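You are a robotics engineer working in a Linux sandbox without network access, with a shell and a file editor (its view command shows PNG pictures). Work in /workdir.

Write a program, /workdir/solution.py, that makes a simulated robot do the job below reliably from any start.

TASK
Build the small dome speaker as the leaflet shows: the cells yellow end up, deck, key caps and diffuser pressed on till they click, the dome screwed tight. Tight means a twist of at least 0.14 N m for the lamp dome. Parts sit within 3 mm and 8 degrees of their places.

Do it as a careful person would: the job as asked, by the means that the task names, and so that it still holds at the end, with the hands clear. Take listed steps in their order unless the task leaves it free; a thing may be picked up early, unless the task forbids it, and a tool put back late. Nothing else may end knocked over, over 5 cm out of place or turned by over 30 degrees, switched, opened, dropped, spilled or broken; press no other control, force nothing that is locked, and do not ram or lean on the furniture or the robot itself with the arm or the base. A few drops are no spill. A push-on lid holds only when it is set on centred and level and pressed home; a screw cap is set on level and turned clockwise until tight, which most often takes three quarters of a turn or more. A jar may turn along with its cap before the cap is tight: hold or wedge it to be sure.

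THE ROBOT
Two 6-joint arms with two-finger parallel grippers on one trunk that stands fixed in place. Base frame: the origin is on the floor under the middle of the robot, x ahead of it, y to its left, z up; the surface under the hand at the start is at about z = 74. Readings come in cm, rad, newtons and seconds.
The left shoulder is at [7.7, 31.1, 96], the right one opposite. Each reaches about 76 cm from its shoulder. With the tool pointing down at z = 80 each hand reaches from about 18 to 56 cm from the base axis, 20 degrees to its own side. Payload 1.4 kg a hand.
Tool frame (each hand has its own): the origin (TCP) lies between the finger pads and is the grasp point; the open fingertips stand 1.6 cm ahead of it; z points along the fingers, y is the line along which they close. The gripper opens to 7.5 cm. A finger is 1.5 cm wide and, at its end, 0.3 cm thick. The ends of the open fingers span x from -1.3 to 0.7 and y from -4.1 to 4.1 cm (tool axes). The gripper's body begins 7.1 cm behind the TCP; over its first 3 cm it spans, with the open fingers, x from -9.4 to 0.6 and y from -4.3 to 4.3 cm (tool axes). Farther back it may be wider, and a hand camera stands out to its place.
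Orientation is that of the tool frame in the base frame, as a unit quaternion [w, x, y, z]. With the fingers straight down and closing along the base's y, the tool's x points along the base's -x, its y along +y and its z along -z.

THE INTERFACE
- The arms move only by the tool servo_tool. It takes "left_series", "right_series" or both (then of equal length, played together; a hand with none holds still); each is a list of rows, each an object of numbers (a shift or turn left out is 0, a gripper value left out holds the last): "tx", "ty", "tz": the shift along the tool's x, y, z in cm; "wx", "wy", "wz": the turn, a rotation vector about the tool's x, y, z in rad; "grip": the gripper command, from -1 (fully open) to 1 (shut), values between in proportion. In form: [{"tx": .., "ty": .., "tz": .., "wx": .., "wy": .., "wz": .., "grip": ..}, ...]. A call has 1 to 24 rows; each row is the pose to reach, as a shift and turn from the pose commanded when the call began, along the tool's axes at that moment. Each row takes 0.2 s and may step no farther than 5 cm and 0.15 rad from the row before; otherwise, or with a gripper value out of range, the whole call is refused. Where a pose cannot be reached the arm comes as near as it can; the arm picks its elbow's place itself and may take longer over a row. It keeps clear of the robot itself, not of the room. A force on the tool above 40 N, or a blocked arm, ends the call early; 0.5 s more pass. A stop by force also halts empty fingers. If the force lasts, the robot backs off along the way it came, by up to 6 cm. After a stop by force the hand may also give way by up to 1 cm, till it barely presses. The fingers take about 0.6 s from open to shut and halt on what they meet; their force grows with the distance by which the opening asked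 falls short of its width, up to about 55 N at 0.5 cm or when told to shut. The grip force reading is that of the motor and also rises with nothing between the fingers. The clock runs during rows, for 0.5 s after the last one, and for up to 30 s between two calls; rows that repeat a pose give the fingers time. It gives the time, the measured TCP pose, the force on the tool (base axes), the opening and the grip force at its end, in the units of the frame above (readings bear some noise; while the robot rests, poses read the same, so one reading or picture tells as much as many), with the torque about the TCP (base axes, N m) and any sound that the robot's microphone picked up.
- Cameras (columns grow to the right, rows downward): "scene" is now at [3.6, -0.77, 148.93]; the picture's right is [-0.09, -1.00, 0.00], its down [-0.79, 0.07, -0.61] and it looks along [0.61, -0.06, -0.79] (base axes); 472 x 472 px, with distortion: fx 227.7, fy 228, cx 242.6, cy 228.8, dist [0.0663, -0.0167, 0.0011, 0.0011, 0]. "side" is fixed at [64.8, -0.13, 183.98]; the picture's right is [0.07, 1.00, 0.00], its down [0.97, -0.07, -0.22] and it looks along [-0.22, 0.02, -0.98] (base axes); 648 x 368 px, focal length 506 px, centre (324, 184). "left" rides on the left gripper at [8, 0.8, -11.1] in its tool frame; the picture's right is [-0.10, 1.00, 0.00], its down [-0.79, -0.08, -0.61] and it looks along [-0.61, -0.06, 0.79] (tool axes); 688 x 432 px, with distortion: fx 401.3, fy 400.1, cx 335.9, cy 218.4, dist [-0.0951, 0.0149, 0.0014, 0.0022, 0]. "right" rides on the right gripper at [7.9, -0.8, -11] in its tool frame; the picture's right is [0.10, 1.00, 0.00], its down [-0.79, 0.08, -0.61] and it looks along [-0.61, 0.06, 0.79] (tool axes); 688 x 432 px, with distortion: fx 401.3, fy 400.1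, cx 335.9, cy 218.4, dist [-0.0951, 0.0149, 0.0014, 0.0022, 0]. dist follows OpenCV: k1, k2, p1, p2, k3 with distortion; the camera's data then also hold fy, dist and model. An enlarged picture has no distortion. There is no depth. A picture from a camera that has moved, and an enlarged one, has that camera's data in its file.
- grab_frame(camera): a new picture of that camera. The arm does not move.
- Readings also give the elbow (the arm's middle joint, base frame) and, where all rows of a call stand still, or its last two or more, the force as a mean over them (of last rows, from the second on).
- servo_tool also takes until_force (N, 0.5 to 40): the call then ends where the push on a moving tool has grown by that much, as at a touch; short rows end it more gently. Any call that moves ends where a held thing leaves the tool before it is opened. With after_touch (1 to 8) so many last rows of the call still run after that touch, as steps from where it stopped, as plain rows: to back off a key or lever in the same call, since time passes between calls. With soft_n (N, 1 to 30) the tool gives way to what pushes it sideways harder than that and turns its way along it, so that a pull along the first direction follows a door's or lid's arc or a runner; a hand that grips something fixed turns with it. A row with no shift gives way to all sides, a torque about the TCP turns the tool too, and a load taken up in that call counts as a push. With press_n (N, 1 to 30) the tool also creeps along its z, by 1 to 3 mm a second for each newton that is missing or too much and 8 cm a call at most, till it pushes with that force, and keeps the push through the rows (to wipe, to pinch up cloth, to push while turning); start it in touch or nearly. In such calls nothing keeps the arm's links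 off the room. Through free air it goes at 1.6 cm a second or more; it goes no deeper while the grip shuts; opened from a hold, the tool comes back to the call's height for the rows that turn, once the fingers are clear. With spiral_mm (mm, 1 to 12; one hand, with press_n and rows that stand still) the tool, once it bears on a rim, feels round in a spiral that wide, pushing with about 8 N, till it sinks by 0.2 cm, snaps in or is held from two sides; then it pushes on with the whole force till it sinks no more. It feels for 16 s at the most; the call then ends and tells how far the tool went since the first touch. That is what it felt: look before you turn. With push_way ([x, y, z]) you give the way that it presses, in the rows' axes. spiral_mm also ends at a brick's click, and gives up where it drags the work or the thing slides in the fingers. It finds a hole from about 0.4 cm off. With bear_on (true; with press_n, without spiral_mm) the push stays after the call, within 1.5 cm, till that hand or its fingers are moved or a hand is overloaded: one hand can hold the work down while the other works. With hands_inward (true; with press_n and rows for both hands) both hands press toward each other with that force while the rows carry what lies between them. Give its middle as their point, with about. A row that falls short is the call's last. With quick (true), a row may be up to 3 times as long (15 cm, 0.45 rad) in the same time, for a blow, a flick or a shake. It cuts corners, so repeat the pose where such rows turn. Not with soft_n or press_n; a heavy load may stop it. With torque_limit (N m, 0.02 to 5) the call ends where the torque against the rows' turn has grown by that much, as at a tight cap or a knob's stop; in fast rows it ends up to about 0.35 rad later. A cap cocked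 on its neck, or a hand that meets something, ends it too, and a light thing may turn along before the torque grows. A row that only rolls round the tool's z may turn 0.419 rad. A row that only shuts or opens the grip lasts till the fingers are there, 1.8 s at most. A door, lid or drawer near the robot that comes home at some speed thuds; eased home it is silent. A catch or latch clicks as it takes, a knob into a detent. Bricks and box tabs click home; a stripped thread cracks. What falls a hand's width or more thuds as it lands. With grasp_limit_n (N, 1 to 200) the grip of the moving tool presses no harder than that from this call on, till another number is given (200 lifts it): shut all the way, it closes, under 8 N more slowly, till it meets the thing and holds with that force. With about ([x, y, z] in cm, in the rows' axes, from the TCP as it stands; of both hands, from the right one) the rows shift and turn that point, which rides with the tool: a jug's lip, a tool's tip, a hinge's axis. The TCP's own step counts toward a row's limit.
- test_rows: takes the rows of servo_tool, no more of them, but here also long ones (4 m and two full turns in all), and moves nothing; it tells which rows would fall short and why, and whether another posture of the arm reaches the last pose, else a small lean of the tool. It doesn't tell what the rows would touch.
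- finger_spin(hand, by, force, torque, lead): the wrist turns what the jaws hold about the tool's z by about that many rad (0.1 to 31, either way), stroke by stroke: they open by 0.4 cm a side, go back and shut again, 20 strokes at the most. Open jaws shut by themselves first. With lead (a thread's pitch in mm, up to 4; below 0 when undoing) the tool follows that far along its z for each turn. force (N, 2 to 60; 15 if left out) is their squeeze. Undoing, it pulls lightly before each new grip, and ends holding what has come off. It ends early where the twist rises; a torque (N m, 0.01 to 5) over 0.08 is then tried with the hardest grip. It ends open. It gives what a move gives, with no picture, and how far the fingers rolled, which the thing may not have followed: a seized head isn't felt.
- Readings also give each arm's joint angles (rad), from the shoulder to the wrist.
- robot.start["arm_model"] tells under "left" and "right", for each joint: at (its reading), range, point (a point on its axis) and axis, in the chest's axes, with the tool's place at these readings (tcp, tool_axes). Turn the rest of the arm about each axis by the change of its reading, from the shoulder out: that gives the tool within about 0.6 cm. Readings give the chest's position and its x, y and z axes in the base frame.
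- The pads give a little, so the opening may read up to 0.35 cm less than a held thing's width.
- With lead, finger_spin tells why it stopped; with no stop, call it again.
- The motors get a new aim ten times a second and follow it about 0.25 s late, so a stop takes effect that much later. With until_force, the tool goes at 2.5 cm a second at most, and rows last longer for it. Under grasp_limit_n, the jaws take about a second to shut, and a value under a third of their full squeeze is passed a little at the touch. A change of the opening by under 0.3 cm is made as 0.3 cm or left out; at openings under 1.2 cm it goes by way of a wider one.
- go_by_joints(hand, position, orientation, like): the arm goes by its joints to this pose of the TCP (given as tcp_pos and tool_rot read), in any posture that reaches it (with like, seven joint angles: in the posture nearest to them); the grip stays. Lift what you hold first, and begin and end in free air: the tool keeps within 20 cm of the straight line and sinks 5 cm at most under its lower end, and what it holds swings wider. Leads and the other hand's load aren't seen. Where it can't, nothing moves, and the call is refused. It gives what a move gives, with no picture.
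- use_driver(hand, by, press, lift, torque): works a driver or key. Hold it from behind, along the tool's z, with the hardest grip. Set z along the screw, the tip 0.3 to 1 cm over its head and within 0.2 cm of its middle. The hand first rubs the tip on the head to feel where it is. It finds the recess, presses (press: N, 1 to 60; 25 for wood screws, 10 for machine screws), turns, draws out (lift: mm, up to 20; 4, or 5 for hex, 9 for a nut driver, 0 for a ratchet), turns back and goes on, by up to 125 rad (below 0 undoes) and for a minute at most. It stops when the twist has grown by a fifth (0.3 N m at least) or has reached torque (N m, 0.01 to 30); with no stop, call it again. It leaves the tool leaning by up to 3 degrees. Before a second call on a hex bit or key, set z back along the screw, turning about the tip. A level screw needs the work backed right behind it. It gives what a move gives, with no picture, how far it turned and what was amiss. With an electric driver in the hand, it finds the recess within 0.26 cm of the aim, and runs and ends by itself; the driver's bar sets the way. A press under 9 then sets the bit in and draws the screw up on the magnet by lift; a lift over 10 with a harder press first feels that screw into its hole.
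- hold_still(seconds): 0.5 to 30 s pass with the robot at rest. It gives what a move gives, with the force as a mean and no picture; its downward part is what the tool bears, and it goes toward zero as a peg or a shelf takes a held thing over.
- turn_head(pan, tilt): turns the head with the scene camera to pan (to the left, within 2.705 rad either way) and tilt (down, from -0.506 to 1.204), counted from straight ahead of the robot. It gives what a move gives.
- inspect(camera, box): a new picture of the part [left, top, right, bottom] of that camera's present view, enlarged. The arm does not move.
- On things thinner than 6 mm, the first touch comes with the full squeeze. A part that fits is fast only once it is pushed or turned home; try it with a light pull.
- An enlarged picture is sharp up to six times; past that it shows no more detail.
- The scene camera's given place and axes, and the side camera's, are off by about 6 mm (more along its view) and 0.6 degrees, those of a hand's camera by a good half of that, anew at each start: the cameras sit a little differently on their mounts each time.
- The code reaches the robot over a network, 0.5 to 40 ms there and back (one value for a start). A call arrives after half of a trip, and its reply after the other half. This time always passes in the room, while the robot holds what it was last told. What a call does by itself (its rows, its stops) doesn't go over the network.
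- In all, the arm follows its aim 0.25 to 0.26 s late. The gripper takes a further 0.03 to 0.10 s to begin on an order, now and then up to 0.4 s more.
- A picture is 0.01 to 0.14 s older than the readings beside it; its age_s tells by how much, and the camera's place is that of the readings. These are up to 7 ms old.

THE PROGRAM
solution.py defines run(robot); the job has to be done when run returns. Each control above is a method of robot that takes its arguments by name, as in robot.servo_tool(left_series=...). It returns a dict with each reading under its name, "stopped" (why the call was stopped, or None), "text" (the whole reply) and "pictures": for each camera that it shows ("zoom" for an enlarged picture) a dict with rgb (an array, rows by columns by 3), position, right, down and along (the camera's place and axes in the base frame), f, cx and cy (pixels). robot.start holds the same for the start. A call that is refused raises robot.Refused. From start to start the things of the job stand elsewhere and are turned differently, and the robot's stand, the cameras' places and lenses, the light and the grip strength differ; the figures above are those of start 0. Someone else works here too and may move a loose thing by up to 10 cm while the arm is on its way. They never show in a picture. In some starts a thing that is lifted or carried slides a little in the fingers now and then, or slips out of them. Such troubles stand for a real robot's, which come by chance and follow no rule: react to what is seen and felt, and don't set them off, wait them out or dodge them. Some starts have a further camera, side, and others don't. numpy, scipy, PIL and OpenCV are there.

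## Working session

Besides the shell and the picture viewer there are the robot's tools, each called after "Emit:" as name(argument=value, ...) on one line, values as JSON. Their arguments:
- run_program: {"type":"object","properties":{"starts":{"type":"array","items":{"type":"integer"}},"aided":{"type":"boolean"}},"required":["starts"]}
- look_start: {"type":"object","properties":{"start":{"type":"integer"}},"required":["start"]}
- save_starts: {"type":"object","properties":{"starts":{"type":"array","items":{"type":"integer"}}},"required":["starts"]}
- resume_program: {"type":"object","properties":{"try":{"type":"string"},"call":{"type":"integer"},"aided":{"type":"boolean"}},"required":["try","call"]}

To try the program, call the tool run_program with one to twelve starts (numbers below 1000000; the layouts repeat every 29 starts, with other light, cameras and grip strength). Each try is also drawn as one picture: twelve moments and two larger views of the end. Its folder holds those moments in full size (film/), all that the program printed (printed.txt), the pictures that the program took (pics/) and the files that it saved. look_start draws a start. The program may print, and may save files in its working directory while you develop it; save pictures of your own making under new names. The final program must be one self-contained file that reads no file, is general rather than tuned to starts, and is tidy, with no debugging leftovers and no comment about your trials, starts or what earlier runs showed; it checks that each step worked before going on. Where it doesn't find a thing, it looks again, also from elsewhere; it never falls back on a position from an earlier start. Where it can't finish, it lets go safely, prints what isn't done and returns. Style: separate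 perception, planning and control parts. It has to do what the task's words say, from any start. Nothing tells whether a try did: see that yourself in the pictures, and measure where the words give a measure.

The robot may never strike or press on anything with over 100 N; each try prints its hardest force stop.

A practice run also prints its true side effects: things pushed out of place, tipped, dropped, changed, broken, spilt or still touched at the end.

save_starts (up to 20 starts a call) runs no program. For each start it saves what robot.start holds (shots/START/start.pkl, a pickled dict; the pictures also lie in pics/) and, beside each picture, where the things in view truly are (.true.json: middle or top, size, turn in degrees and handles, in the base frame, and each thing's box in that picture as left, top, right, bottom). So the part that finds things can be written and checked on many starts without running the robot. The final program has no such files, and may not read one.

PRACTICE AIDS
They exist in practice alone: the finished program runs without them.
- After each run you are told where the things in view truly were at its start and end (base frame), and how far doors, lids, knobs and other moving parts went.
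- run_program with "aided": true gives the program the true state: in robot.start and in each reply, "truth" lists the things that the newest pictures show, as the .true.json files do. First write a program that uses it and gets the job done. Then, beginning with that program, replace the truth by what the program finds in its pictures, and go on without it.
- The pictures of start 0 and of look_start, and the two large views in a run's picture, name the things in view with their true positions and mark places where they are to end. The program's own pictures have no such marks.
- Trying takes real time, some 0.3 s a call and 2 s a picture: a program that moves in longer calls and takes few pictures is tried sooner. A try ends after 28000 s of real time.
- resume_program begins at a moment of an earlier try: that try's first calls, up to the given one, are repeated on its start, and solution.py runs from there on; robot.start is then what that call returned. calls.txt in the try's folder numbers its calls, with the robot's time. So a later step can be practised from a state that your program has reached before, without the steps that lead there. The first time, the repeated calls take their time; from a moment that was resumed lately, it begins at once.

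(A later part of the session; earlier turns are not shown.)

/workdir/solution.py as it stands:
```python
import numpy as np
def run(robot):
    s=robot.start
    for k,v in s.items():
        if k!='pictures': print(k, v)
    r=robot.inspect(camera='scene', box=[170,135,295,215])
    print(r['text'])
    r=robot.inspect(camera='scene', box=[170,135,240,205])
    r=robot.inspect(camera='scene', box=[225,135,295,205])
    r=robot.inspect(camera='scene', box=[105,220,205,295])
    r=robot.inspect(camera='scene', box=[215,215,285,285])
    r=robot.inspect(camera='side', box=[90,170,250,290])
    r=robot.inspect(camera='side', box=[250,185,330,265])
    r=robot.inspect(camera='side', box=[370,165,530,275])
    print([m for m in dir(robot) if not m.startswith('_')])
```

View /workdir/runs/002_start0/pics/001_zoom.png

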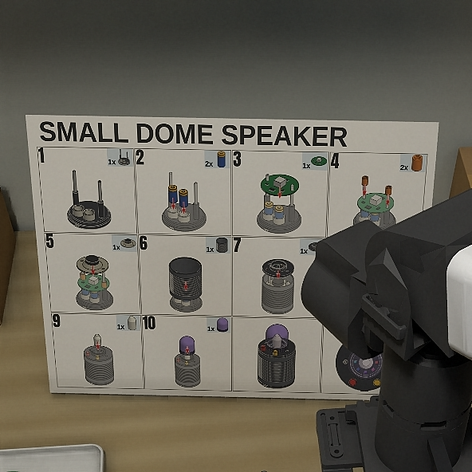

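View /workdir/runs/002_start0/pics/006_zoom.png

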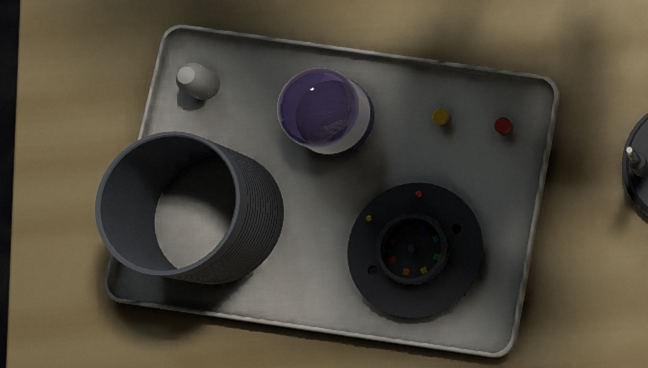

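View /workdir/runs/002_start0/pics/007_zoom.png

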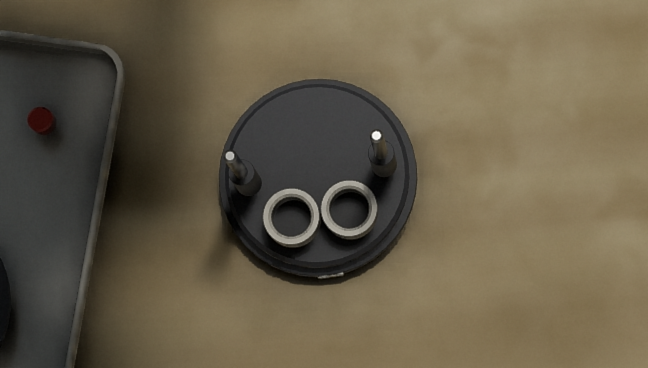

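View /workdir/runs/002_start0/pics/008_zoom.png

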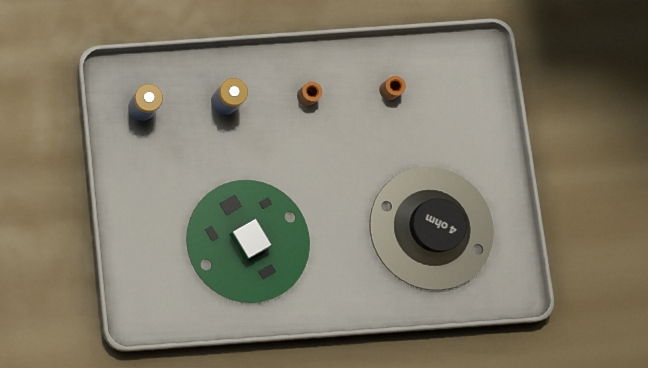

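View /workdir/runs/002_start0/film.png

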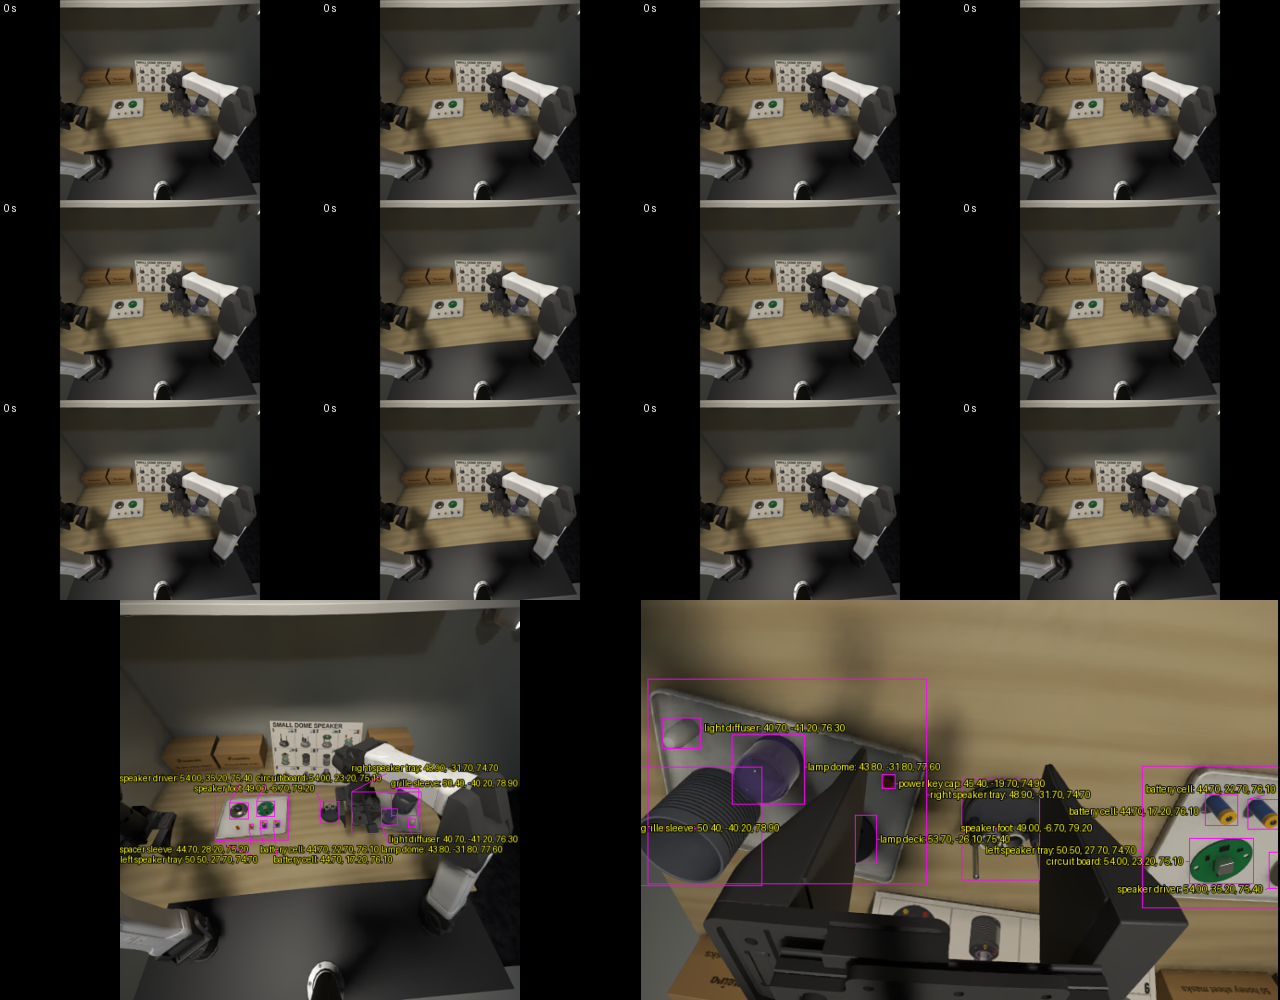

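```bash
cd /workdir; cat > /tmp/lay.py <<'E'
import pickle, json, glob, numpy as np
for s in range(20):
    st=pickle.load(open(f'shots/{s}/start.pkl','rb'))
    th={}
    for f in glob.glob(f'shots/{s}/pics/*.true.json'):
        for t in json.load(open(f))['things']:
            th[(t['name'],tuple(t['centre']))]=t
    print('==',s,list(st['pictures']),st['left_tcp_pos'],st['right_tcp_pos'],st['chest position'],st['head pan, tilt'], st['pictures']['scene']['position'])
    for k in sorted(th):
        t=th[k]; print('   ',t['name'],t['centre'],t['size'],t['yaw'],t['foot_top_z'])
E
python3 /tmp/lay.py > /tmp/lay.txt; grep == /tmp/lay.txt; grep -E "foot|tray" /tmp/lay.txt; head -70 /tmp/lay.txt
```

```text
== 0 ['scene', 'right', 'left', 'side'] [26.58, 45.86, 96.26] [31.0, -12.41, 96.47] [0.01, 0.0, 95.99] [-0.094, 0.913] [  3.6   -0.77 148.93]
== 1 ['scene', 'right', 'left', 'side'] [28.85, 42.8, 96.43] [34.04, -25.44, 96.52] [-0.01, -0.03, 95.98] [-0.248, 0.771] [  3.75  -2.12 150.61]
== 2 ['scene', 'right', 'left', 'side'] [29.66, 40.52, 96.19] [34.86, -25.57, 96.35] [0.02, 0.01, 96.01] [-0.178, 0.831] [  3.58  -1.48 150.12]
== 3 ['scene', 'right', 'left', 'side'] [27.23, 45.14, 96.35] [34.5, -19.27, 96.49] [0.01, -0.01, 96.02] [-0.042, 1.035] [  2.43  -0.3  148.53]
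== 4 ['scene', 'right', 'left', 'side'] [30.11, 39.39, 96.29] [33.87, -32.26, 96.48] [0.01, 0.01, 95.98] [-0.208, 0.853] [  3.41  -1.68 149.92]
== 5 ['scene', 'right', 'left', 'side'] [25.81, 46.97, 96.68] [31.02, -12.45, 100.11] [-0.02, 0.01, 96.0] [0.007, 1.094] [2.0300e+00 4.0000e-02 1.4813e+02]
== 6 ['scene', 'right', 'left', 'side'] [29.59, 40.94, 96.12] [21.64, -50.62, 100.46] [-0.02, 0.03, 96.0] [-0.269, 0.969] [  2.62  -2.   149.02]
== 7 ['scene', 'right', 'left', 'side'] [26.11, 46.41, 96.31] [26.2, -46.03, 101.26] [0.02, -0.02, 96.01] [0.017, 1.051] [2.3300e+00 1.1000e-01 1.4842e+02]
== 8 ['scene', 'right', 'left', 'side'] [30.24, 13.93, 100.88] [26.35, -46.04, 96.4] [-0.0, -0.01, 96.01] [-0.044, 0.829] [  3.71  -0.36 150.11]
== 9 ['scene', 'right', 'left', 'side'] [26.73, 45.85, 96.3] [29.66, -15.17, 100.8] [-0.01, -0.0, 96.0] [-0.07, 0.976] [  2.84  -0.52 148.97]
== 10 ['scene', 'right', 'left', 'side'] [28.0, 43.49, 96.2] [33.27, -21.17, 96.48] [0.0, -0.01, 96.0] [-0.155, 1.152] [  1.5   -0.96 147.76]
== 11 ['scene', 'right', 'left', 'side'] [28.1, 44.02, 96.38] [24.27, -48.7, 96.38] [-0.01, -0.01, 96.02] [-0.119, 0.904] [  3.23  -0.94 149.51]
== 12 ['scene', 'right', 'left', 'side'] [26.04, 46.84, 102.31] [26.44, -45.64, 98.94] [0.02, -0.0, 96.01] [-0.082, 0.824] [  3.72  -0.69 150.17]
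== 13 ['scene', 'right', 'left', 'side'] [31.74, 10.69, 96.52] [23.57, -49.28, 96.46] [0.0, 0.01, 95.98] [-0.11, 0.792] [  3.86  -0.93 150.43]
== 14 ['scene', 'right', 'left', 'side'] [32.19, 8.78, 96.42] [34.18, -25.91, 96.37] [-0.01, -0.01, 96.01] [-0.14, 0.972] [  2.79  -1.03 148.99]
== 15 ['scene', 'right', 'left', 'side'] [27.48, 44.92, 96.3] [25.08, -47.86, 98.88] [0.01, -0.01, 96.0] [-0.201, 0.96] [  2.79  -1.5  149.08]
== 16 ['scene', 'right', 'left', 'side'] [32.1, 8.89, 96.49] [23.63, -48.88, 96.35] [0.01, 0.0, 95.99] [-0.157, 0.915] [  3.14  -1.22 149.44]
== 17 ['scene', 'right', 'left', 'side'] [27.72, 43.74, 99.82] [24.33, -48.35, 102.13] [-0.01, -0.01, 96.01] [-0.077, 0.955] [  2.96  -0.59 149.13]
== 18 ['scene', 'right', 'left', 'side'] [28.68, 42.42, 96.22] [23.21, -49.91, 96.31] [-0.0, -0.01, 95.99] [-0.154, 1.035] [  2.36  -1.08 148.53]
== 19 ['scene', 'right', 'left', 'side'] [28.37, 42.87, 96.31] [32.86, -21.66, 98.93] [-0.0, 0.0, 96.01] [-0.218, 1.038] [  2.24  -1.53 148.5 ]
    left speaker tray [50.5, 27.7, 74.7] [29.0, 20.0, 1.4] -90.0 [74.0, 75.4]
    right speaker tray [48.9, -31.7, 74.7] [29.0, 20.0, 1.4] -102.0 [74.0, 75.4]
    speaker foot [49.0, -6.7, 79.2] [9.4, 9.4, 10.5] 94.0 [74.0, 84.5]
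    left speaker tray [50.5, 17.7, 74.7] [29.0, 20.0, 1.4] -90.0 [74.0, 75.4]
    right speaker tray [52.4, -40.1, 74.7] [29.0, 20.0, 1.4] -85.0 [74.0, 75.4]
    speaker foot [57.6, -11.0, 79.2] [9.4, 9.4, 10.5] 130.0 [74.0, 84.5]
    left speaker tray [50.5, 12.7, 74.7] [29.0, 20.0, 1.4] -90.0 [74.0, 75.4]
    right speaker tray [51.1, -44.4, 74.7] [29.0, 20.0, 1.4] -99.0 [74.0, 75.4]
    speaker foot [48.2, -15.2, 79.2] [9.4, 9.4, 10.5] -96.0 [74.0, 84.5]
    left speaker tray [50.5, 22.7, 74.7] [29.0, 20.0, 1.4] -90.0 [74.0, 75.4]
    right speaker tray [49.8, -37.2, 74.7] [29.0, 20.0, 1.4] -104.0 [74.0, 75.4]
    speaker foot [56.6, -2.4, 79.2] [9.4, 9.4, 10.5] 102.0 [74.0, 84.5]
    left speaker tray [50.5, 12.7, 74.7] [29.0, 20.0, 1.4] -90.0 [74.0, 75.4]
    right speaker tray [51.2, -44.7, 74.7] [29.0, 20.0, 1.4] -81.0 [74.0, 75.4]
    speaker foot [51.3, -21.6, 79.2] [9.4, 9.4, 10.5] 77.0 [74.0, 84.5]
    left speaker tray [50.5, 27.7, 74.7] [29.0, 20.0, 1.4] -90.0 [74.0, 75.4]
    right speaker tray [51.3, -33.1, 74.7] [29.0, 20.0, 1.4] -93.0 [74.0, 75.4]
    speaker foot [58.7, 3.0, 79.2] [9.4, 9.4, 10.5] 27.0 [74.0, 84.5]
    left speaker tray [55.5, 12.7, 74.7] [29.0, 20.0, 1.4] -90.0 [74.0, 75.4]
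    right speaker tray [57.0, -47.0, 74.7] [29.0, 20.0, 1.4] -94.0 [74.0, 75.4]
    speaker foot [54.3, -13.7, 79.2] [9.4, 9.4, 10.5] -90.0 [74.0, 84.5]
    left speaker tray [50.5, 27.7, 74.7] [29.0, 20.0, 1.4] -90.0 [74.0, 75.4]
    right speaker tray [49.3, -29.1, 74.7] [29.0, 20.0, 1.4] -92.0 [74.0, 75.4]
    speaker foot [57.0, -4.2, 79.2] [9.4, 9.4, 10.5] 68.0 [74.0, 84.5]
    left speaker tray [51.5, 27.7, 74.7] [29.0, 20.0, 1.4] -89.0 [74.0, 75.4]
    right speaker tray [48.6, -30.4, 74.7] [29.0, 20.0, 1.4] -110.0 [74.0, 75.4]
    speaker foot [58.5, -3.8, 79.2] [9.4, 9.4, 10.5] 47.0 [74.0, 84.5]
    left speaker tray [50.5, 27.7, 74.7] [29.0, 20.0, 1.4] -90.0 [74.0, 75.4]
    right speaker tray [49.6, -32.8, 74.7] [29.0, 20.0, 1.4] -95.0 [74.0, 75.4]
    speaker foot [57.6, -6.1, 79.2] [9.4, 9.4, 10.5] -161.0 [74.0, 84.5]
    left speaker tray [50.5, 22.7, 74.7] [29.0, 20.0, 1.4] -90.0 [74.0, 75.4]
    right speaker tray [51.5, -37.1, 74.7] [29.0, 20.0, 1.4] -83.0 [74.0, 75.4]
    speaker foot [55.1, -11.0, 79.2] [9.4, 9.4, 10.5] -83.0 [74.0, 84.5]
    left speaker tray [55.5, 22.7, 74.7] [29.0, 20.0, 1.4] -90.0 [74.0, 75.4]
    right speaker tray [54.3, -36.3, 74.7] [29.0, 20.0, 1.4] -97.0 [74.0, 75.4]
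    speaker foot [50.9, -11.8, 79.2] [9.4, 9.4, 10.5] 117.0 [74.0, 84.5]
    left speaker tray [50.5, 27.7, 74.7] [29.0, 20.0, 1.4] -90.0 [74.0, 75.4]
    right speaker tray [49.6, -31.5, 74.7] [29.0, 20.0, 1.4] -101.0 [74.0, 75.4]
    speaker foot [55.8, 0.0, 79.2] [9.4, 9.4, 10.5] -109.0 [74.0, 84.5]
    left speaker tray [50.5, 17.7, 74.7] [29.0, 20.0, 1.4] -90.0 [74.0, 75.4]
    right speaker tray [51.5, -41.4, 74.7] [29.0, 20.0, 1.4] -86.0 [74.0, 75.4]
    speaker foot [56.0, -5.7, 79.2] [9.4, 9.4, 10.5] 103.0 [74.0, 84.5]
    left speaker tray [50.5, 17.7, 74.7] [29.0, 20.0, 1.4] -90.0 [74.0, 75.4]
    right speaker tray [51.5, -42.4, 74.7] [29.0, 20.0, 1.4] -85.0 [74.0, 75.4]
    speaker foot [51.3, -7.7, 79.2] [9.4, 9.4, 10.5] -89.0 [74.0, 84.5]
    left speaker tray [55.5, 22.7, 74.7] [29.0, 20.0, 1.4] -90.0 [74.0, 75.4]
    right speaker tray [55.8, -35.3, 74.7] [29.0, 20.0, 1.4] -90.0 [74.0, 75.4]
    speaker foot [53.5, -6.0, 79.2] [9.4, 9.4, 10.5] -78.0 [74.0, 84.5]
    left speaker tray [50.5, 17.7, 74.7] [29.0, 20.0, 1.4] -90.0 [74.0, 75.4]
    right speaker tray [49.7, -39.3, 74.7] [29.0, 20.0, 1.4] -95.0 [74.0, 75.4]
    speaker foot [56.7, -7.6, 79.2] [9.4, 9.4, 10.5] 152.0 [74.0, 84.5]
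    left speaker tray [55.5, 22.7, 74.7] [29.0, 20.0, 1.4] -90.0 [74.0, 75.4]
    right speaker tray [54.6, -35.3, 74.7] [29.0, 20.0, 1.4] -95.0 [74.0, 75.4]
    speaker foot [51.6, -12.0, 79.2] [9.4, 9.4, 10.5] 125.0 [74.0, 84.5]
    left speaker tray [50.5, 17.7, 74.7] [29.0, 20.0, 1.4] -90.0 [74.0, 75.4]
    right speaker tray [50.7, -39.9, 74.7] [29.0, 20.0, 1.4] -94.0 [74.0, 75.4]
    speaker foot [49.1, -10.9, 79.2] [9.4, 9.4, 10.5] -108.0 [74.0, 84.5]
    left speaker tray [50.5, 17.7, 74.7] [29.0, 20.0, 1.4] -90.0 [74.0, 75.4]
    right speaker tray [51.4, -40.8, 74.7] [29.0, 20.0, 1.4] -92.0 [74.0, 75.4]
    speaker foot [56.3, -7.9, 79.2] [9.4, 9.4, 10.5] 22.0 [74.0, 84.5]
== 0 ['scene', 'right', 'left', 'side'] [26.58, 45.86, 96.26] [31.0, -12.41, 96.47] [0.01, 0.0, 95.99] [-0.094, 0.913] [  3.6   -0.77 148.93]
    battery cell [44.7, 17.2, 76.1] [1.8, 1.8, 3.5] -90.0 [74.4, 77.9]
    battery cell [44.7, 22.7, 76.1] [1.8, 1.8, 3.5] -90.0 [74.4, 77.9]
    circuit board [54.0, 23.2, 75.1] [8.0, 8.0, 1.5] -65.0 [74.4, 75.9]
    grille sleeve [50.4, -40.2, 78.9] [9.4, 9.4, 9.0] -102.0 [74.4, 83.4]
    lamp deck [53.7, -26.1, 75.4] [9.4, 9.4, 2.1] -67.0 [74.4, 76.5]
    lamp dome [43.8, -31.8, 77.6] [5.6, 5.6, 6.4] -102.0 [74.4, 80.8]
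    left speaker tray [50.5, 27.7, 74.7] [29.0, 20.0, 1.4] -90.0 [74.0, 75.4]
    light diffuser [40.7, -41.2, 76.3] [2.2, 2.2, 3.8] -102.0 [74.4, 78.2]
    light key cap [44.4, -24.1, 74.9] [1.2, 1.2, 1.1] -102.0 [74.4, 75.5]
    power key cap [45.4, -19.7, 74.9] [1.2, 1.2, 1.1] -102.0 [74.4, 75.5]
    right speaker tray [48.9, -31.7, 74.7] [29.0, 20.0, 1.4] -102.0 [74.0, 75.4]
    spacer sleeve [44.7, 28.2, 75.2] [1.3, 1.3, 1.6] -90.0 [74.4, 76.0]
    spacer sleeve [44.7, 33.7, 75.2] [1.3, 1.3, 1.6] -90.0 [74.4, 76.0]
    speaker driver [54.0, 35.2, 75.4] [8.0, 8.0, 2.0] -120.0 [74.4, 76.4]
    speaker foot [49.0, -6.7, 79.2] [9.4, 9.4, 10.5] 94.0 [74.0, 84.5]
== 1 ['scene', 'right', 'left', 'side'] [28.85, 42.8, 96.43] [34.04, -25.44, 96.52] [-0.01, -0.03, 95.98] [-0.248, 0.771] [  3.75  -2.12 150.61]
    battery cell [44.7, 7.2, 76.1] [1.8, 1.8, 3.5] -90.0 [74.4, 77.9]
    battery cell [44.7, 12.7, 76.1] [1.8, 1.8, 3.5] -90.0 [74.4, 77.9]
    circuit board [54.0, 13.2, 75.1] [8.0, 8.0, 1.5] -65.0 [74.4, 75.9]
    grille sleeve [56.3, -47.7, 78.9] [9.4, 9.4, 9.0] -85.0 [74.4, 83.4]
    lamp deck [55.3, -33.3, 75.4] [9.4, 9.4, 2.1] -50.0 [74.4, 76.5]
    lamp dome [47.5, -41.7, 77.6] [5.6, 5.6, 6.4] -85.0 [74.4, 80.8]
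    left speaker tray [50.5, 17.7, 74.7] [29.0, 20.0, 1.4] -90.0 [74.0, 75.4]
    light diffuser [47.5, -51.6, 76.3] [2.2, 2.2, 3.8] -85.0 [74.4, 78.2]
    light key cap [45.8, -34.2, 74.9] [1.2, 1.2, 1.1] -85.0 [74.4, 75.5]
    power key cap [45.4, -29.7, 74.9] [1.2, 1.2, 1.1] -85.0 [74.4, 75.5]
    right speaker tray [52.4, -40.1, 74.7] [29.0, 20.0, 1.4] -85.0 [74.0, 75.4]
    spacer sleeve [44.7, 18.2, 75.2] [1.3, 1.3, 1.6] -90.0 [74.4, 76.0]
    spacer sleeve [44.7, 23.7, 75.2] [1.3, 1.3, 1.6] -90.0 [74.4, 76.0]
    speaker driver [54.0, 25.2, 75.4] [8.0, 8.0, 2.0] -120.0 [74.4, 76.4]
    speaker foot [57.6, -11.0, 79.2] [9.4, 9.4, 10.5] 130.0 [74.0, 84.5]
== 2 ['scene', 'right', 'left', 'side'] [29.66, 40.52, 96.19] [34.86, -25.57, 96.35] [0.02, 0.01, 96.01] [-0.178, 0.831] [  3.58  -1.48 150.12]
    battery cell [44.7, 2.2, 76.1] [1.8, 1.8, 3.5] -90.0 [74.4, 77.9]
    battery cell [44.7, 7.7, 76.1] [1.8, 1.8, 3.5] -90.0 [74.4, 77.9]
    circuit board [54.0, 8.2, 75.1] [8.0, 8.0, 1.5] -65.0 [74.4, 75.9]
    grille sleeve [53.0, -52.8, 78.9] [9.4, 9.4, 9.0] -99.0 [74.4, 83.4]
    lamp deck [55.5, -38.5, 75.4] [9.4, 9.4, 2.1] -64.0 [74.4, 76.5]
    lamp dome [45.9, -44.8, 77.6] [5.6, 5.6, 6.4] -99.0 [74.4, 80.8]
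    left speaker tray [50.5, 12.7, 74.7] [29.0, 20.0, 1.4] -90.0 [74.0, 75.4]
    light diffuser [43.4, -54.3, 76.3] [2.2, 2.2, 3.8] -99.0 [74.4, 78.2]
    light key cap [46.1, -37.0, 74.9] [1.2, 1.2, 1.1] -99.0 [74.4, 75.5]
    power key cap [46.8, -32.6, 74.9] [1.2, 1.2, 1.1] -99.0 [74.4, 75.5]
    right speaker tray [51.1, -44.4, 74.7] [29.0, 20.0, 1.4] -99.0 [74.0, 75.4]
    spacer sleeve [44.7, 13.2, 75.2] [1.3, 1.3, 1.6] -90.0 [74.4, 76.0]
    spacer sleeve [44.7, 18.7, 75.2] [1.3, 1.3, 1.6] -90.0 [74.4, 76.0]
    speaker driver [54.0, 20.2, 75.4] [8.0, 8.0, 2.0] -120.0 [74.4, 76.4]
    speaker foot [48.2, -15.2, 79.2] [9.4, 9.4, 10.5] -96.0 [74.0, 84.5]
== 3 ['scene', 'right', 'left', 'side'] [27.23, 45.14, 96.35] [34.5, -19.27, 96.49] [0.01, -0.01, 96.02] [-0.042, 1.035] [  2.43  -0.3  148.53]
    battery cell [44.7, 12.2, 76.1] [1.8, 1.8, 3.5] -90.0 [74.4, 77.9]
    battery cell [44.7, 17.7, 76.1] [1.8, 1.8, 3.5] -90.0 [74.4, 77.9]
    circuit board [54.0, 18.2, 75.1] [8.0, 8.0, 1.5] -65.0 [74.4, 75.9]
    grille sleeve [51.1, -45.8, 78.9] [9.4, 9.4, 9.0] -104.0 [74.4, 83.4]
    lamp deck [54.8, -31.7, 75.4] [9.4, 9.4, 2.1] -69.0 [74.4, 76.5]
    lamp dome [44.7, -37.2, 77.6] [5.6, 5.6, 6.4] -104.0 [74.4, 80.8]
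    left speaker tray [50.5, 22.7, 74.7] [29.0, 20.0, 1.4] -90.0 [74.0, 75.4]
    light diffuser [41.4, -46.5, 76.3] [2.2, 2.2, 3.8] -104.0 [74.4, 78.2]
    light key cap [45.5, -29.5, 74.9] [1.2, 1.2, 1.1] -104.0 [74.4, 75.5]
    power key cap [46.6, -25.2, 74.9] [1.2, 1.2, 1.1] -104.0 [74.4, 75.5]
    right speaker tray [49.8, -37.2, 74.7] [29.0, 20.0, 1.4] -104.0 [74.0, 75.4]
    spacer sleeve [44.7, 23.2, 75.2] [1.3, 1.3, 1.6] -90.0 [74.4, 76.0]
    spacer sleeve [44.7, 28.7, 75.2] [1.3, 1.3, 1.6] -90.0 [74.4, 76.0]
    speaker driver [54.0, 30.2, 75.4] [8.0, 8.0, 2.0] -120.0 [74.4, 76.4]
    speaker foot [56.6, -2.4, 79.2] [9.4, 9.4, 10.5] 102.0 [74.0, 84.5]
    speaker leaflet [77.1, -11.4, 87.3] [42.0, 19.3, 26.5] -87.0 [74.0, 100.5]
== 4 ['scene', 'right', 'left', 'side'] [30.11, 39.39, 96.29] [33.87, -32.26, 96.48] [0.01, 0.01, 95.98] [-0.208, 0.853] [  3.41  -1.68 149.92]
    battery cell [44.7, 2.2, 76.1] [1.8, 1.8, 3.5] -90.0 [74.4, 77.9]
    battery cell [44.7, 7.7, 76.1] [1.8, 1.8, 3.5] -90.0 [74.4, 77.9]
    circuit board [54.0, 8.2, 75.1] [8.0, 8.0, 1.5] -65.0 [74.4, 75.9]
    grille sleeve [55.6, -52.1, 78.9] [9.4, 9.4, 9.0] -81.0 [74.4, 83.4]
```

```bash
cd /workdir; python3 - <<'E'
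from PIL import Image
import pickle
W=Image.new('RGB',(472*4,330*5))
for s in range(20):
    st=pickle.load(open(f'shots/{s}/start.pkl','rb'))
    im=Image.fromarray(st['pictures']['scene']['rgb']).crop((0,60,472,390))
    W.paste(im,((s%4)*472,(s//4)*330))
W.save('/tmp/all.png')
print({k:(v if k!='rgb' else v.shape) for k,v in st['pictures']['scene'].items()})
import cv2, scipy, numpy; print(cv2.__version__, scipy.__version__, numpy.__version__)
E
```

```text
{'position': array([  2.24,  -1.53, 148.5 ]), 'right': array([-0.2174, -0.9761,  0.    ]), 'down': array([-0.8412,  0.1874, -0.5072]), 'along': array([ 0.495 , -0.1103, -0.8619]), 'f': 200.1, 'cx': 242.6, 'cy': 228.8, 'fy': 200.3, 'dist': array([ 0.0663, -0.0167,  0.0011,  0.0011,  0.    ]), 'model': 'radial', 'age_s': 0.028, 'rgb': (472, 472, 3)}
4.12.0 1.16.1 2.3.5
```

View /tmp/all.png

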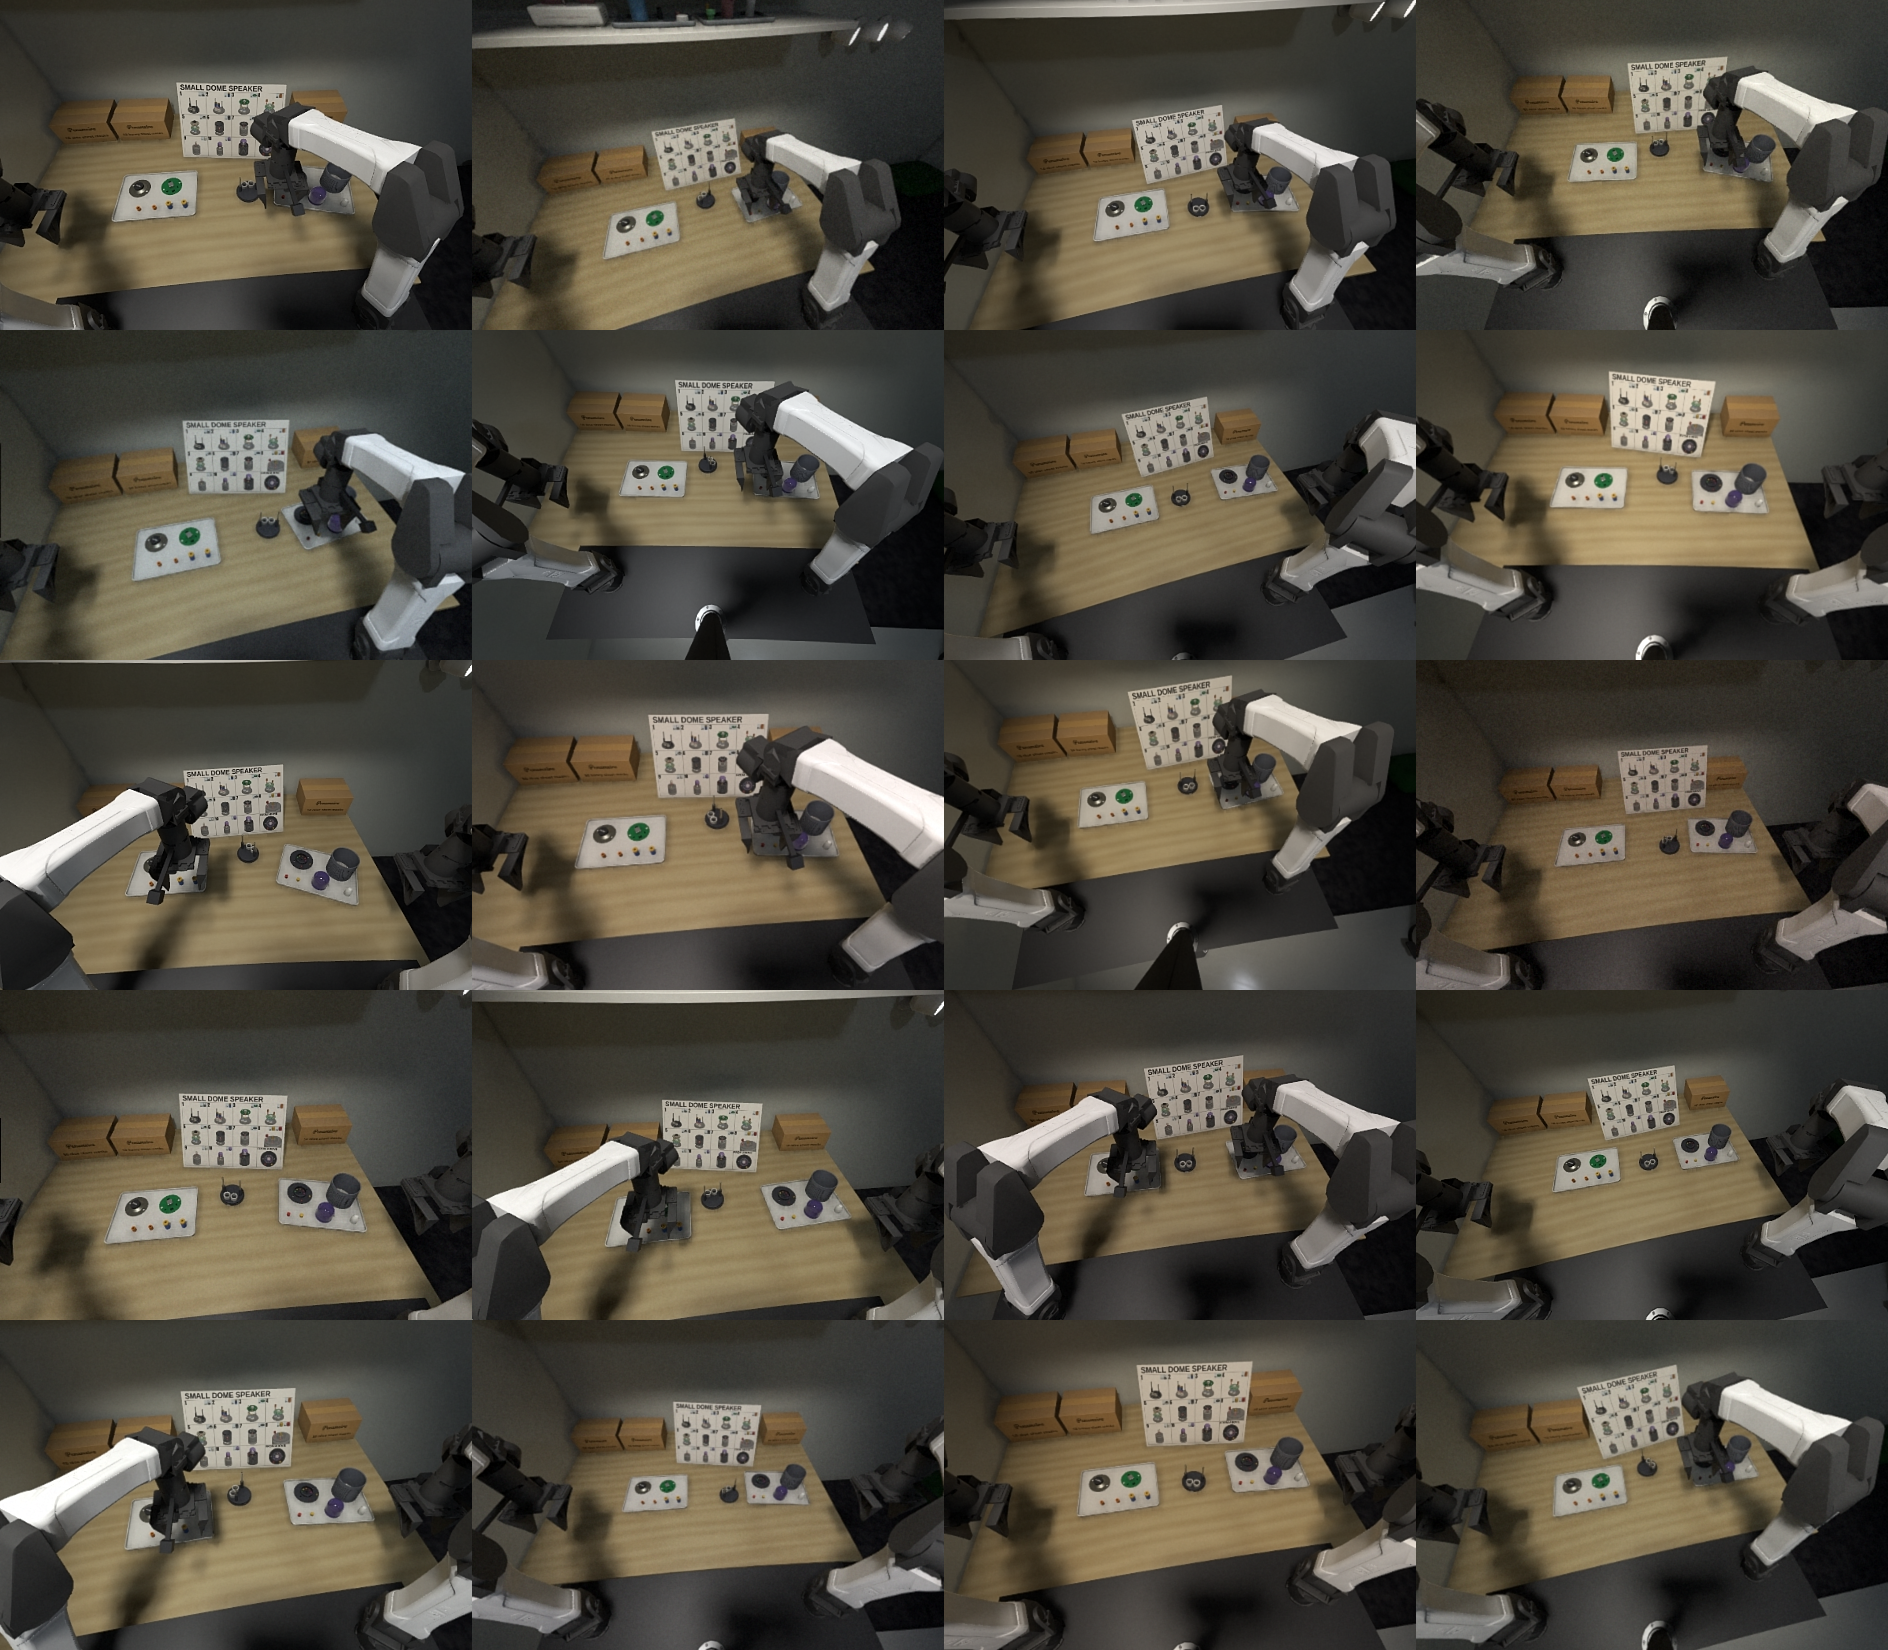

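```bash
mkdir -p /workdir/dev; cd /workdir; cat > dev/base.py <<'E'
import numpy as np, json, pickle
from scipy.spatial.transform import Rotation as Rot
np.set_printoptions(precision=3, suppress=True, linewidth=160)
def q2R(q): return Rot.from_quat([q[1],q[2],q[3],q[0]]).as_matrix()
def R2q(R):
    q=Rot.from_matrix(R).as_quat(); return [q[3],q[0],q[1],q[2]]
def rz(a): return Rot.from_rotvec([0,0,a]).as_matrix()
def ry(a): return Rot.from_rotvec([0,a,0]).as_matrix()
def rx(a): return Rot.from_rotvec([a,0,0]).as_matrix()
DOWN=np.diag([-1.,1,-1])
class Arm:
    def __init__(s,robot,side):
        s.robot=robot; s.side=side; s.upd(robot.start); s.cp=s.p.copy(); s.cR=s.R.copy()
    def upd(s,r):
        s.r=r; s.p=np.array(r[s.side+'_tcp_pos']); s.R=q2R(r[s.side+'_tool_rot'])
    def rows(s,p,R,step=4.0,astep=0.14,grip=None):
        d=s.cR.T@(np.array(p)-s.cp); w=Rot.from_matrix(s.cR.T@R).as_rotvec()
        n=max(1,int(np.ceil(max(np.linalg.norm(d)/step,np.linalg.norm(w)/astep))))
        out=[]
        for i in range(1,n+1):
            a=i/n; row=dict(zip(['tx','ty','tz','wx','wy','wz'],map(float,np.r_[d*a,w*a])))
            if grip is not None: row['grip']=grip
            out.append(row)
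        return out
    def go(s,p,R=None,step=4.0,astep=0.14,grip=None,hold=0,**kw):
        R=s.cR if R is None else R
        rows=s.rows(p,R,step,astep,grip); rows+=[rows[-1]]*hold
        r=s.robot.servo_tool(**{s.side+'_series':rows},**kw)
        s.cp=np.array(p,float); s.cR=R; s.upd(r); return r
    def err(s):
        return s.p-s.cp, np.degrees(Rot.from_matrix(s.R@s.cR.T).as_rotvec())
E
cat dev/base.py > solution.py; cat >> solution.py <<'E'
def run(robot):
    L=Arm(robot,'left'); Rr=Arm(robot,'right')
    r=robot.inspect(camera='scene', box=[185,92,300,190])
    r=Rr.go([45,-8,98],DOWN@ry(0.5)); print(r['text'], list(r['pictures']), Rr.err())
    r=robot.grab_frame(camera='right')
    r=Rr.go([50,-8,100],DOWN@ry(-0.5)); print(r['text'], list(r['pictures']), Rr.err())
    r=robot.grab_frame(camera='right')
    print(r['text'])
    for x in (0,230,458):
      for y in (0,144):
        r=robot.inspect(camera='right', box=[x,y,x+230,y+144])
    print(r['text'], {k:(v if k!='rgb' else v.shape) for k,v in r['pictures']['zoom'].items()})
E
```

```text
(no output)
```

Emit:
run_program(starts=[7], aided=true)

```text
start 7: the program ran to its end; ended at 4 s after 11 calls; force stops 0; side effects: none; picture: runs/003_start7/film.png
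truly, at the start (base frame, cm): speaker foot middle [57.0, -4.2, 79.2], turned 68.0 degrees; battery cell middle [44.7, 22.7, 76.1], turned -90.0 degrees; battery cell middle [44.7, 17.2, 76.1], turned -90.0 degrees; circuit board middle [54.0, 23.2, 75.1], turned -65.0 degrees; spacer sleeve middle [44.7, 33.7, 75.2], turned -90.0 degrees; spacer sleeve middle [44.7, 28.2, 75.2], turned -90.0 degrees; speaker driver middle [54.0, 35.2, 75.4], turned -120.0 degrees; grille sleeve middle [52.3, -37.2, 78.9], turned -92.0 degrees; lamp deck middle [53.0, -22.7, 75.4], turned -57.0 degrees; power key cap middle [43.7, -17.9, 74.9], turned -92.0 degrees; light key cap middle [43.5, -22.4, 74.9], turned -92.0 degrees; light diffuser middle [43.0, -39.9, 76.3], turned -92.0 degrees; lamp dome middle [44.3, -30.2, 77.6], turned -92.0 degrees; left speaker tray middle [50.5, 27.7, 74.7], turned -90.0 degrees; right speaker tray middle [49.3, -29.1, 74.7], turned -92.0 degrees
truly, at the end (base frame, cm): speaker foot middle [57.0, -4.2, 79.2], turned 68.0 degrees; battery cell middle [44.7, 22.7, 76.1], turned -90.0 degrees; battery cell middle [44.7, 17.2, 76.1], turned -90.0 degrees; circuit board middle [54.0, 23.2, 75.1], turned -65.0 degrees; spacer sleeve middle [44.7, 33.7, 75.2], turned -90.0 degrees; spacer sleeve middle [44.7, 28.2, 75.2], turned -90.0 degrees; speaker driver middle [54.0, 35.2, 75.4], turned -120.0 degrees; grille sleeve middle [52.3, -37.2, 78.9], turned -92.0 degrees; lamp deck middle [53.0, -22.7, 75.4], turned -57.0 degrees; light diffuser middle [43.0, -39.9, 76.3], turned -92.0 degrees; lamp dome middle [44.3, -30.2, 77.6], turned -92.0 degrees; right speaker tray middle [49.3, -29.1, 74.7], turned -92.0 degrees; left speaker tray middle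 [50.5, 27.7, 74.7], turned -90.0 degrees
clock: 1.4
left_tcp_pos: [26.11, 46.41, 96.31]
left_tool_rot: [-0.001, 0.0, 1.0, 0.005]
left_ft_force: [-0.5, -0.4, -0.7]
left_torque: [-0.01, -0.01, -0.01]
left_finger_gap: 7.49
left_gripper_force: 0.0
left_joint angles: [-0.585, 0.086, 0.0, 1.803, 1.248, 1.581, -0.585]
left_elbow: [9.62, 32.4, 122.3]
right_tcp_pos: [31.27, -35.6, 100.3]
right_tool_rot: [-0.064, -0.002, 0.998, -0.005]
right_ft_force: [-1.7, -0.2, -1.9]
right_torque: [0.02, -0.02, 0.02]
right_finger_gap: 7.49
right_gripper_force: 0.1
right_joint angles: [-0.169, 0.227, 0.0, 1.511, 1.527, 1.602, -0.171]
right_elbow: [13.79, -31.3, 121.69]
right hand out of reach, approached as far as the arm can: row 4 (row 4: joint 4 at its end (1 is at the shoulder); short by 3.9 cm and 0.052 rad)
right joints allow a turn about the tool's z of: [2.269, -1.92]
chest position: [0.02, -0.02, 96.01]
chest axes: [[1.0, 0.0, 0.0], [0.0, 1.0, 0.0], [0.0, 0.0, 1.0]]
head pan, tilt: [0.017, 1.051] [] (array([-13.73, -27.6 ,   2.3 ]), array([ -0.501, -21.309,   0.366]))
clock: 3.6
left_tcp_pos: [26.11, 46.41, 96.31]
left_tool_rot: [-0.001, 0.0, 1.0, 0.005]
left_ft_force: [-0.3, 0.4, 0.7]
left_torque: [-0.02, 0.01, 0.01]
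left_finger_gap: 7.49
left_gripper_force: 0.0
left_joint angles: [-0.585, 0.086, 0.0, 1.803, 1.248, 1.581, -0.585]
left_elbow: [9.62, 32.4, 122.3]
right_tcp_pos: [35.31, -35.6, 104.0]
right_tool_rot: [0.419, -0.002, 0.908, -0.01]
right_ft_force: [1.3, 0.1, 1.5]
right_torque: [-0.02, 0.08, -0.04]
right_finger_gap: 7.49
right_gripper_force: 0.1
right_joint angles: [-0.264, -0.485, 0.0, 2.152, 0.625, 1.388, -0.185]
right_elbow: [-3.99, -27.29, 119.28]
right joints allow a turn about the tool's z of: [2.269, -1.92]
chest position: [0.02, -0.02, 96.01]
chest axes: [[1.0, 0.0, 0.0], [0.0, 1.0, 0.0], [0.0, 0.0, 1.0]]
head pan, tilt: [0.017, 1.051] [] (array([-14.69, -27.6 ,   4.  ]), array([ -1.173, -20.894,  -0.062]))
taken
2.69 times; it has an f, cx and cy of its own {'position': array([ 21.57, -36.31, 105.08]), 'right': array([-0.06 ,  0.994, -0.095]), 'down': array([0.046, 0.097, 0.994]), 'along': array([ 0.997,  0.056, -0.052]), 'f': 1080.2, 'cx': -330.9, 'cy': 225.2, 'age_s': 0.043, 'rgb': (433, 688, 3)}
```

```bash
cd /workdir; ls runs/003_start7/pics; python3 - <<'E'
from PIL import Image
import glob
fs=sorted(glob.glob('runs/003_start7/pics/*zoom.png'))
W=Image.new('RGB',(688*3,433*2))
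k=1
for x in range(3):
    for y in range(2):
        W.paste(Image.open(fs[k]),(688*x,433*y)); k+=1
W.save('/tmp/a.png')
E
```

```text
000_left.json
000_left.png
000_right.json
000_right.png
000_scene.json
000_scene.png
000_side.json
000_side.png
001_zoom.json
001_zoom.png
003_right.json
003_right.png
005_right.json
005_right.png
006_zoom.json
006_zoom.png
007_zoom.json
007_zoom.png
008_zoom.json
008_zoom.png
009_zoom.json
009_zoom.png
010_zoom.json
010_zoom.png
011_zoom.json
011_zoom.png
```

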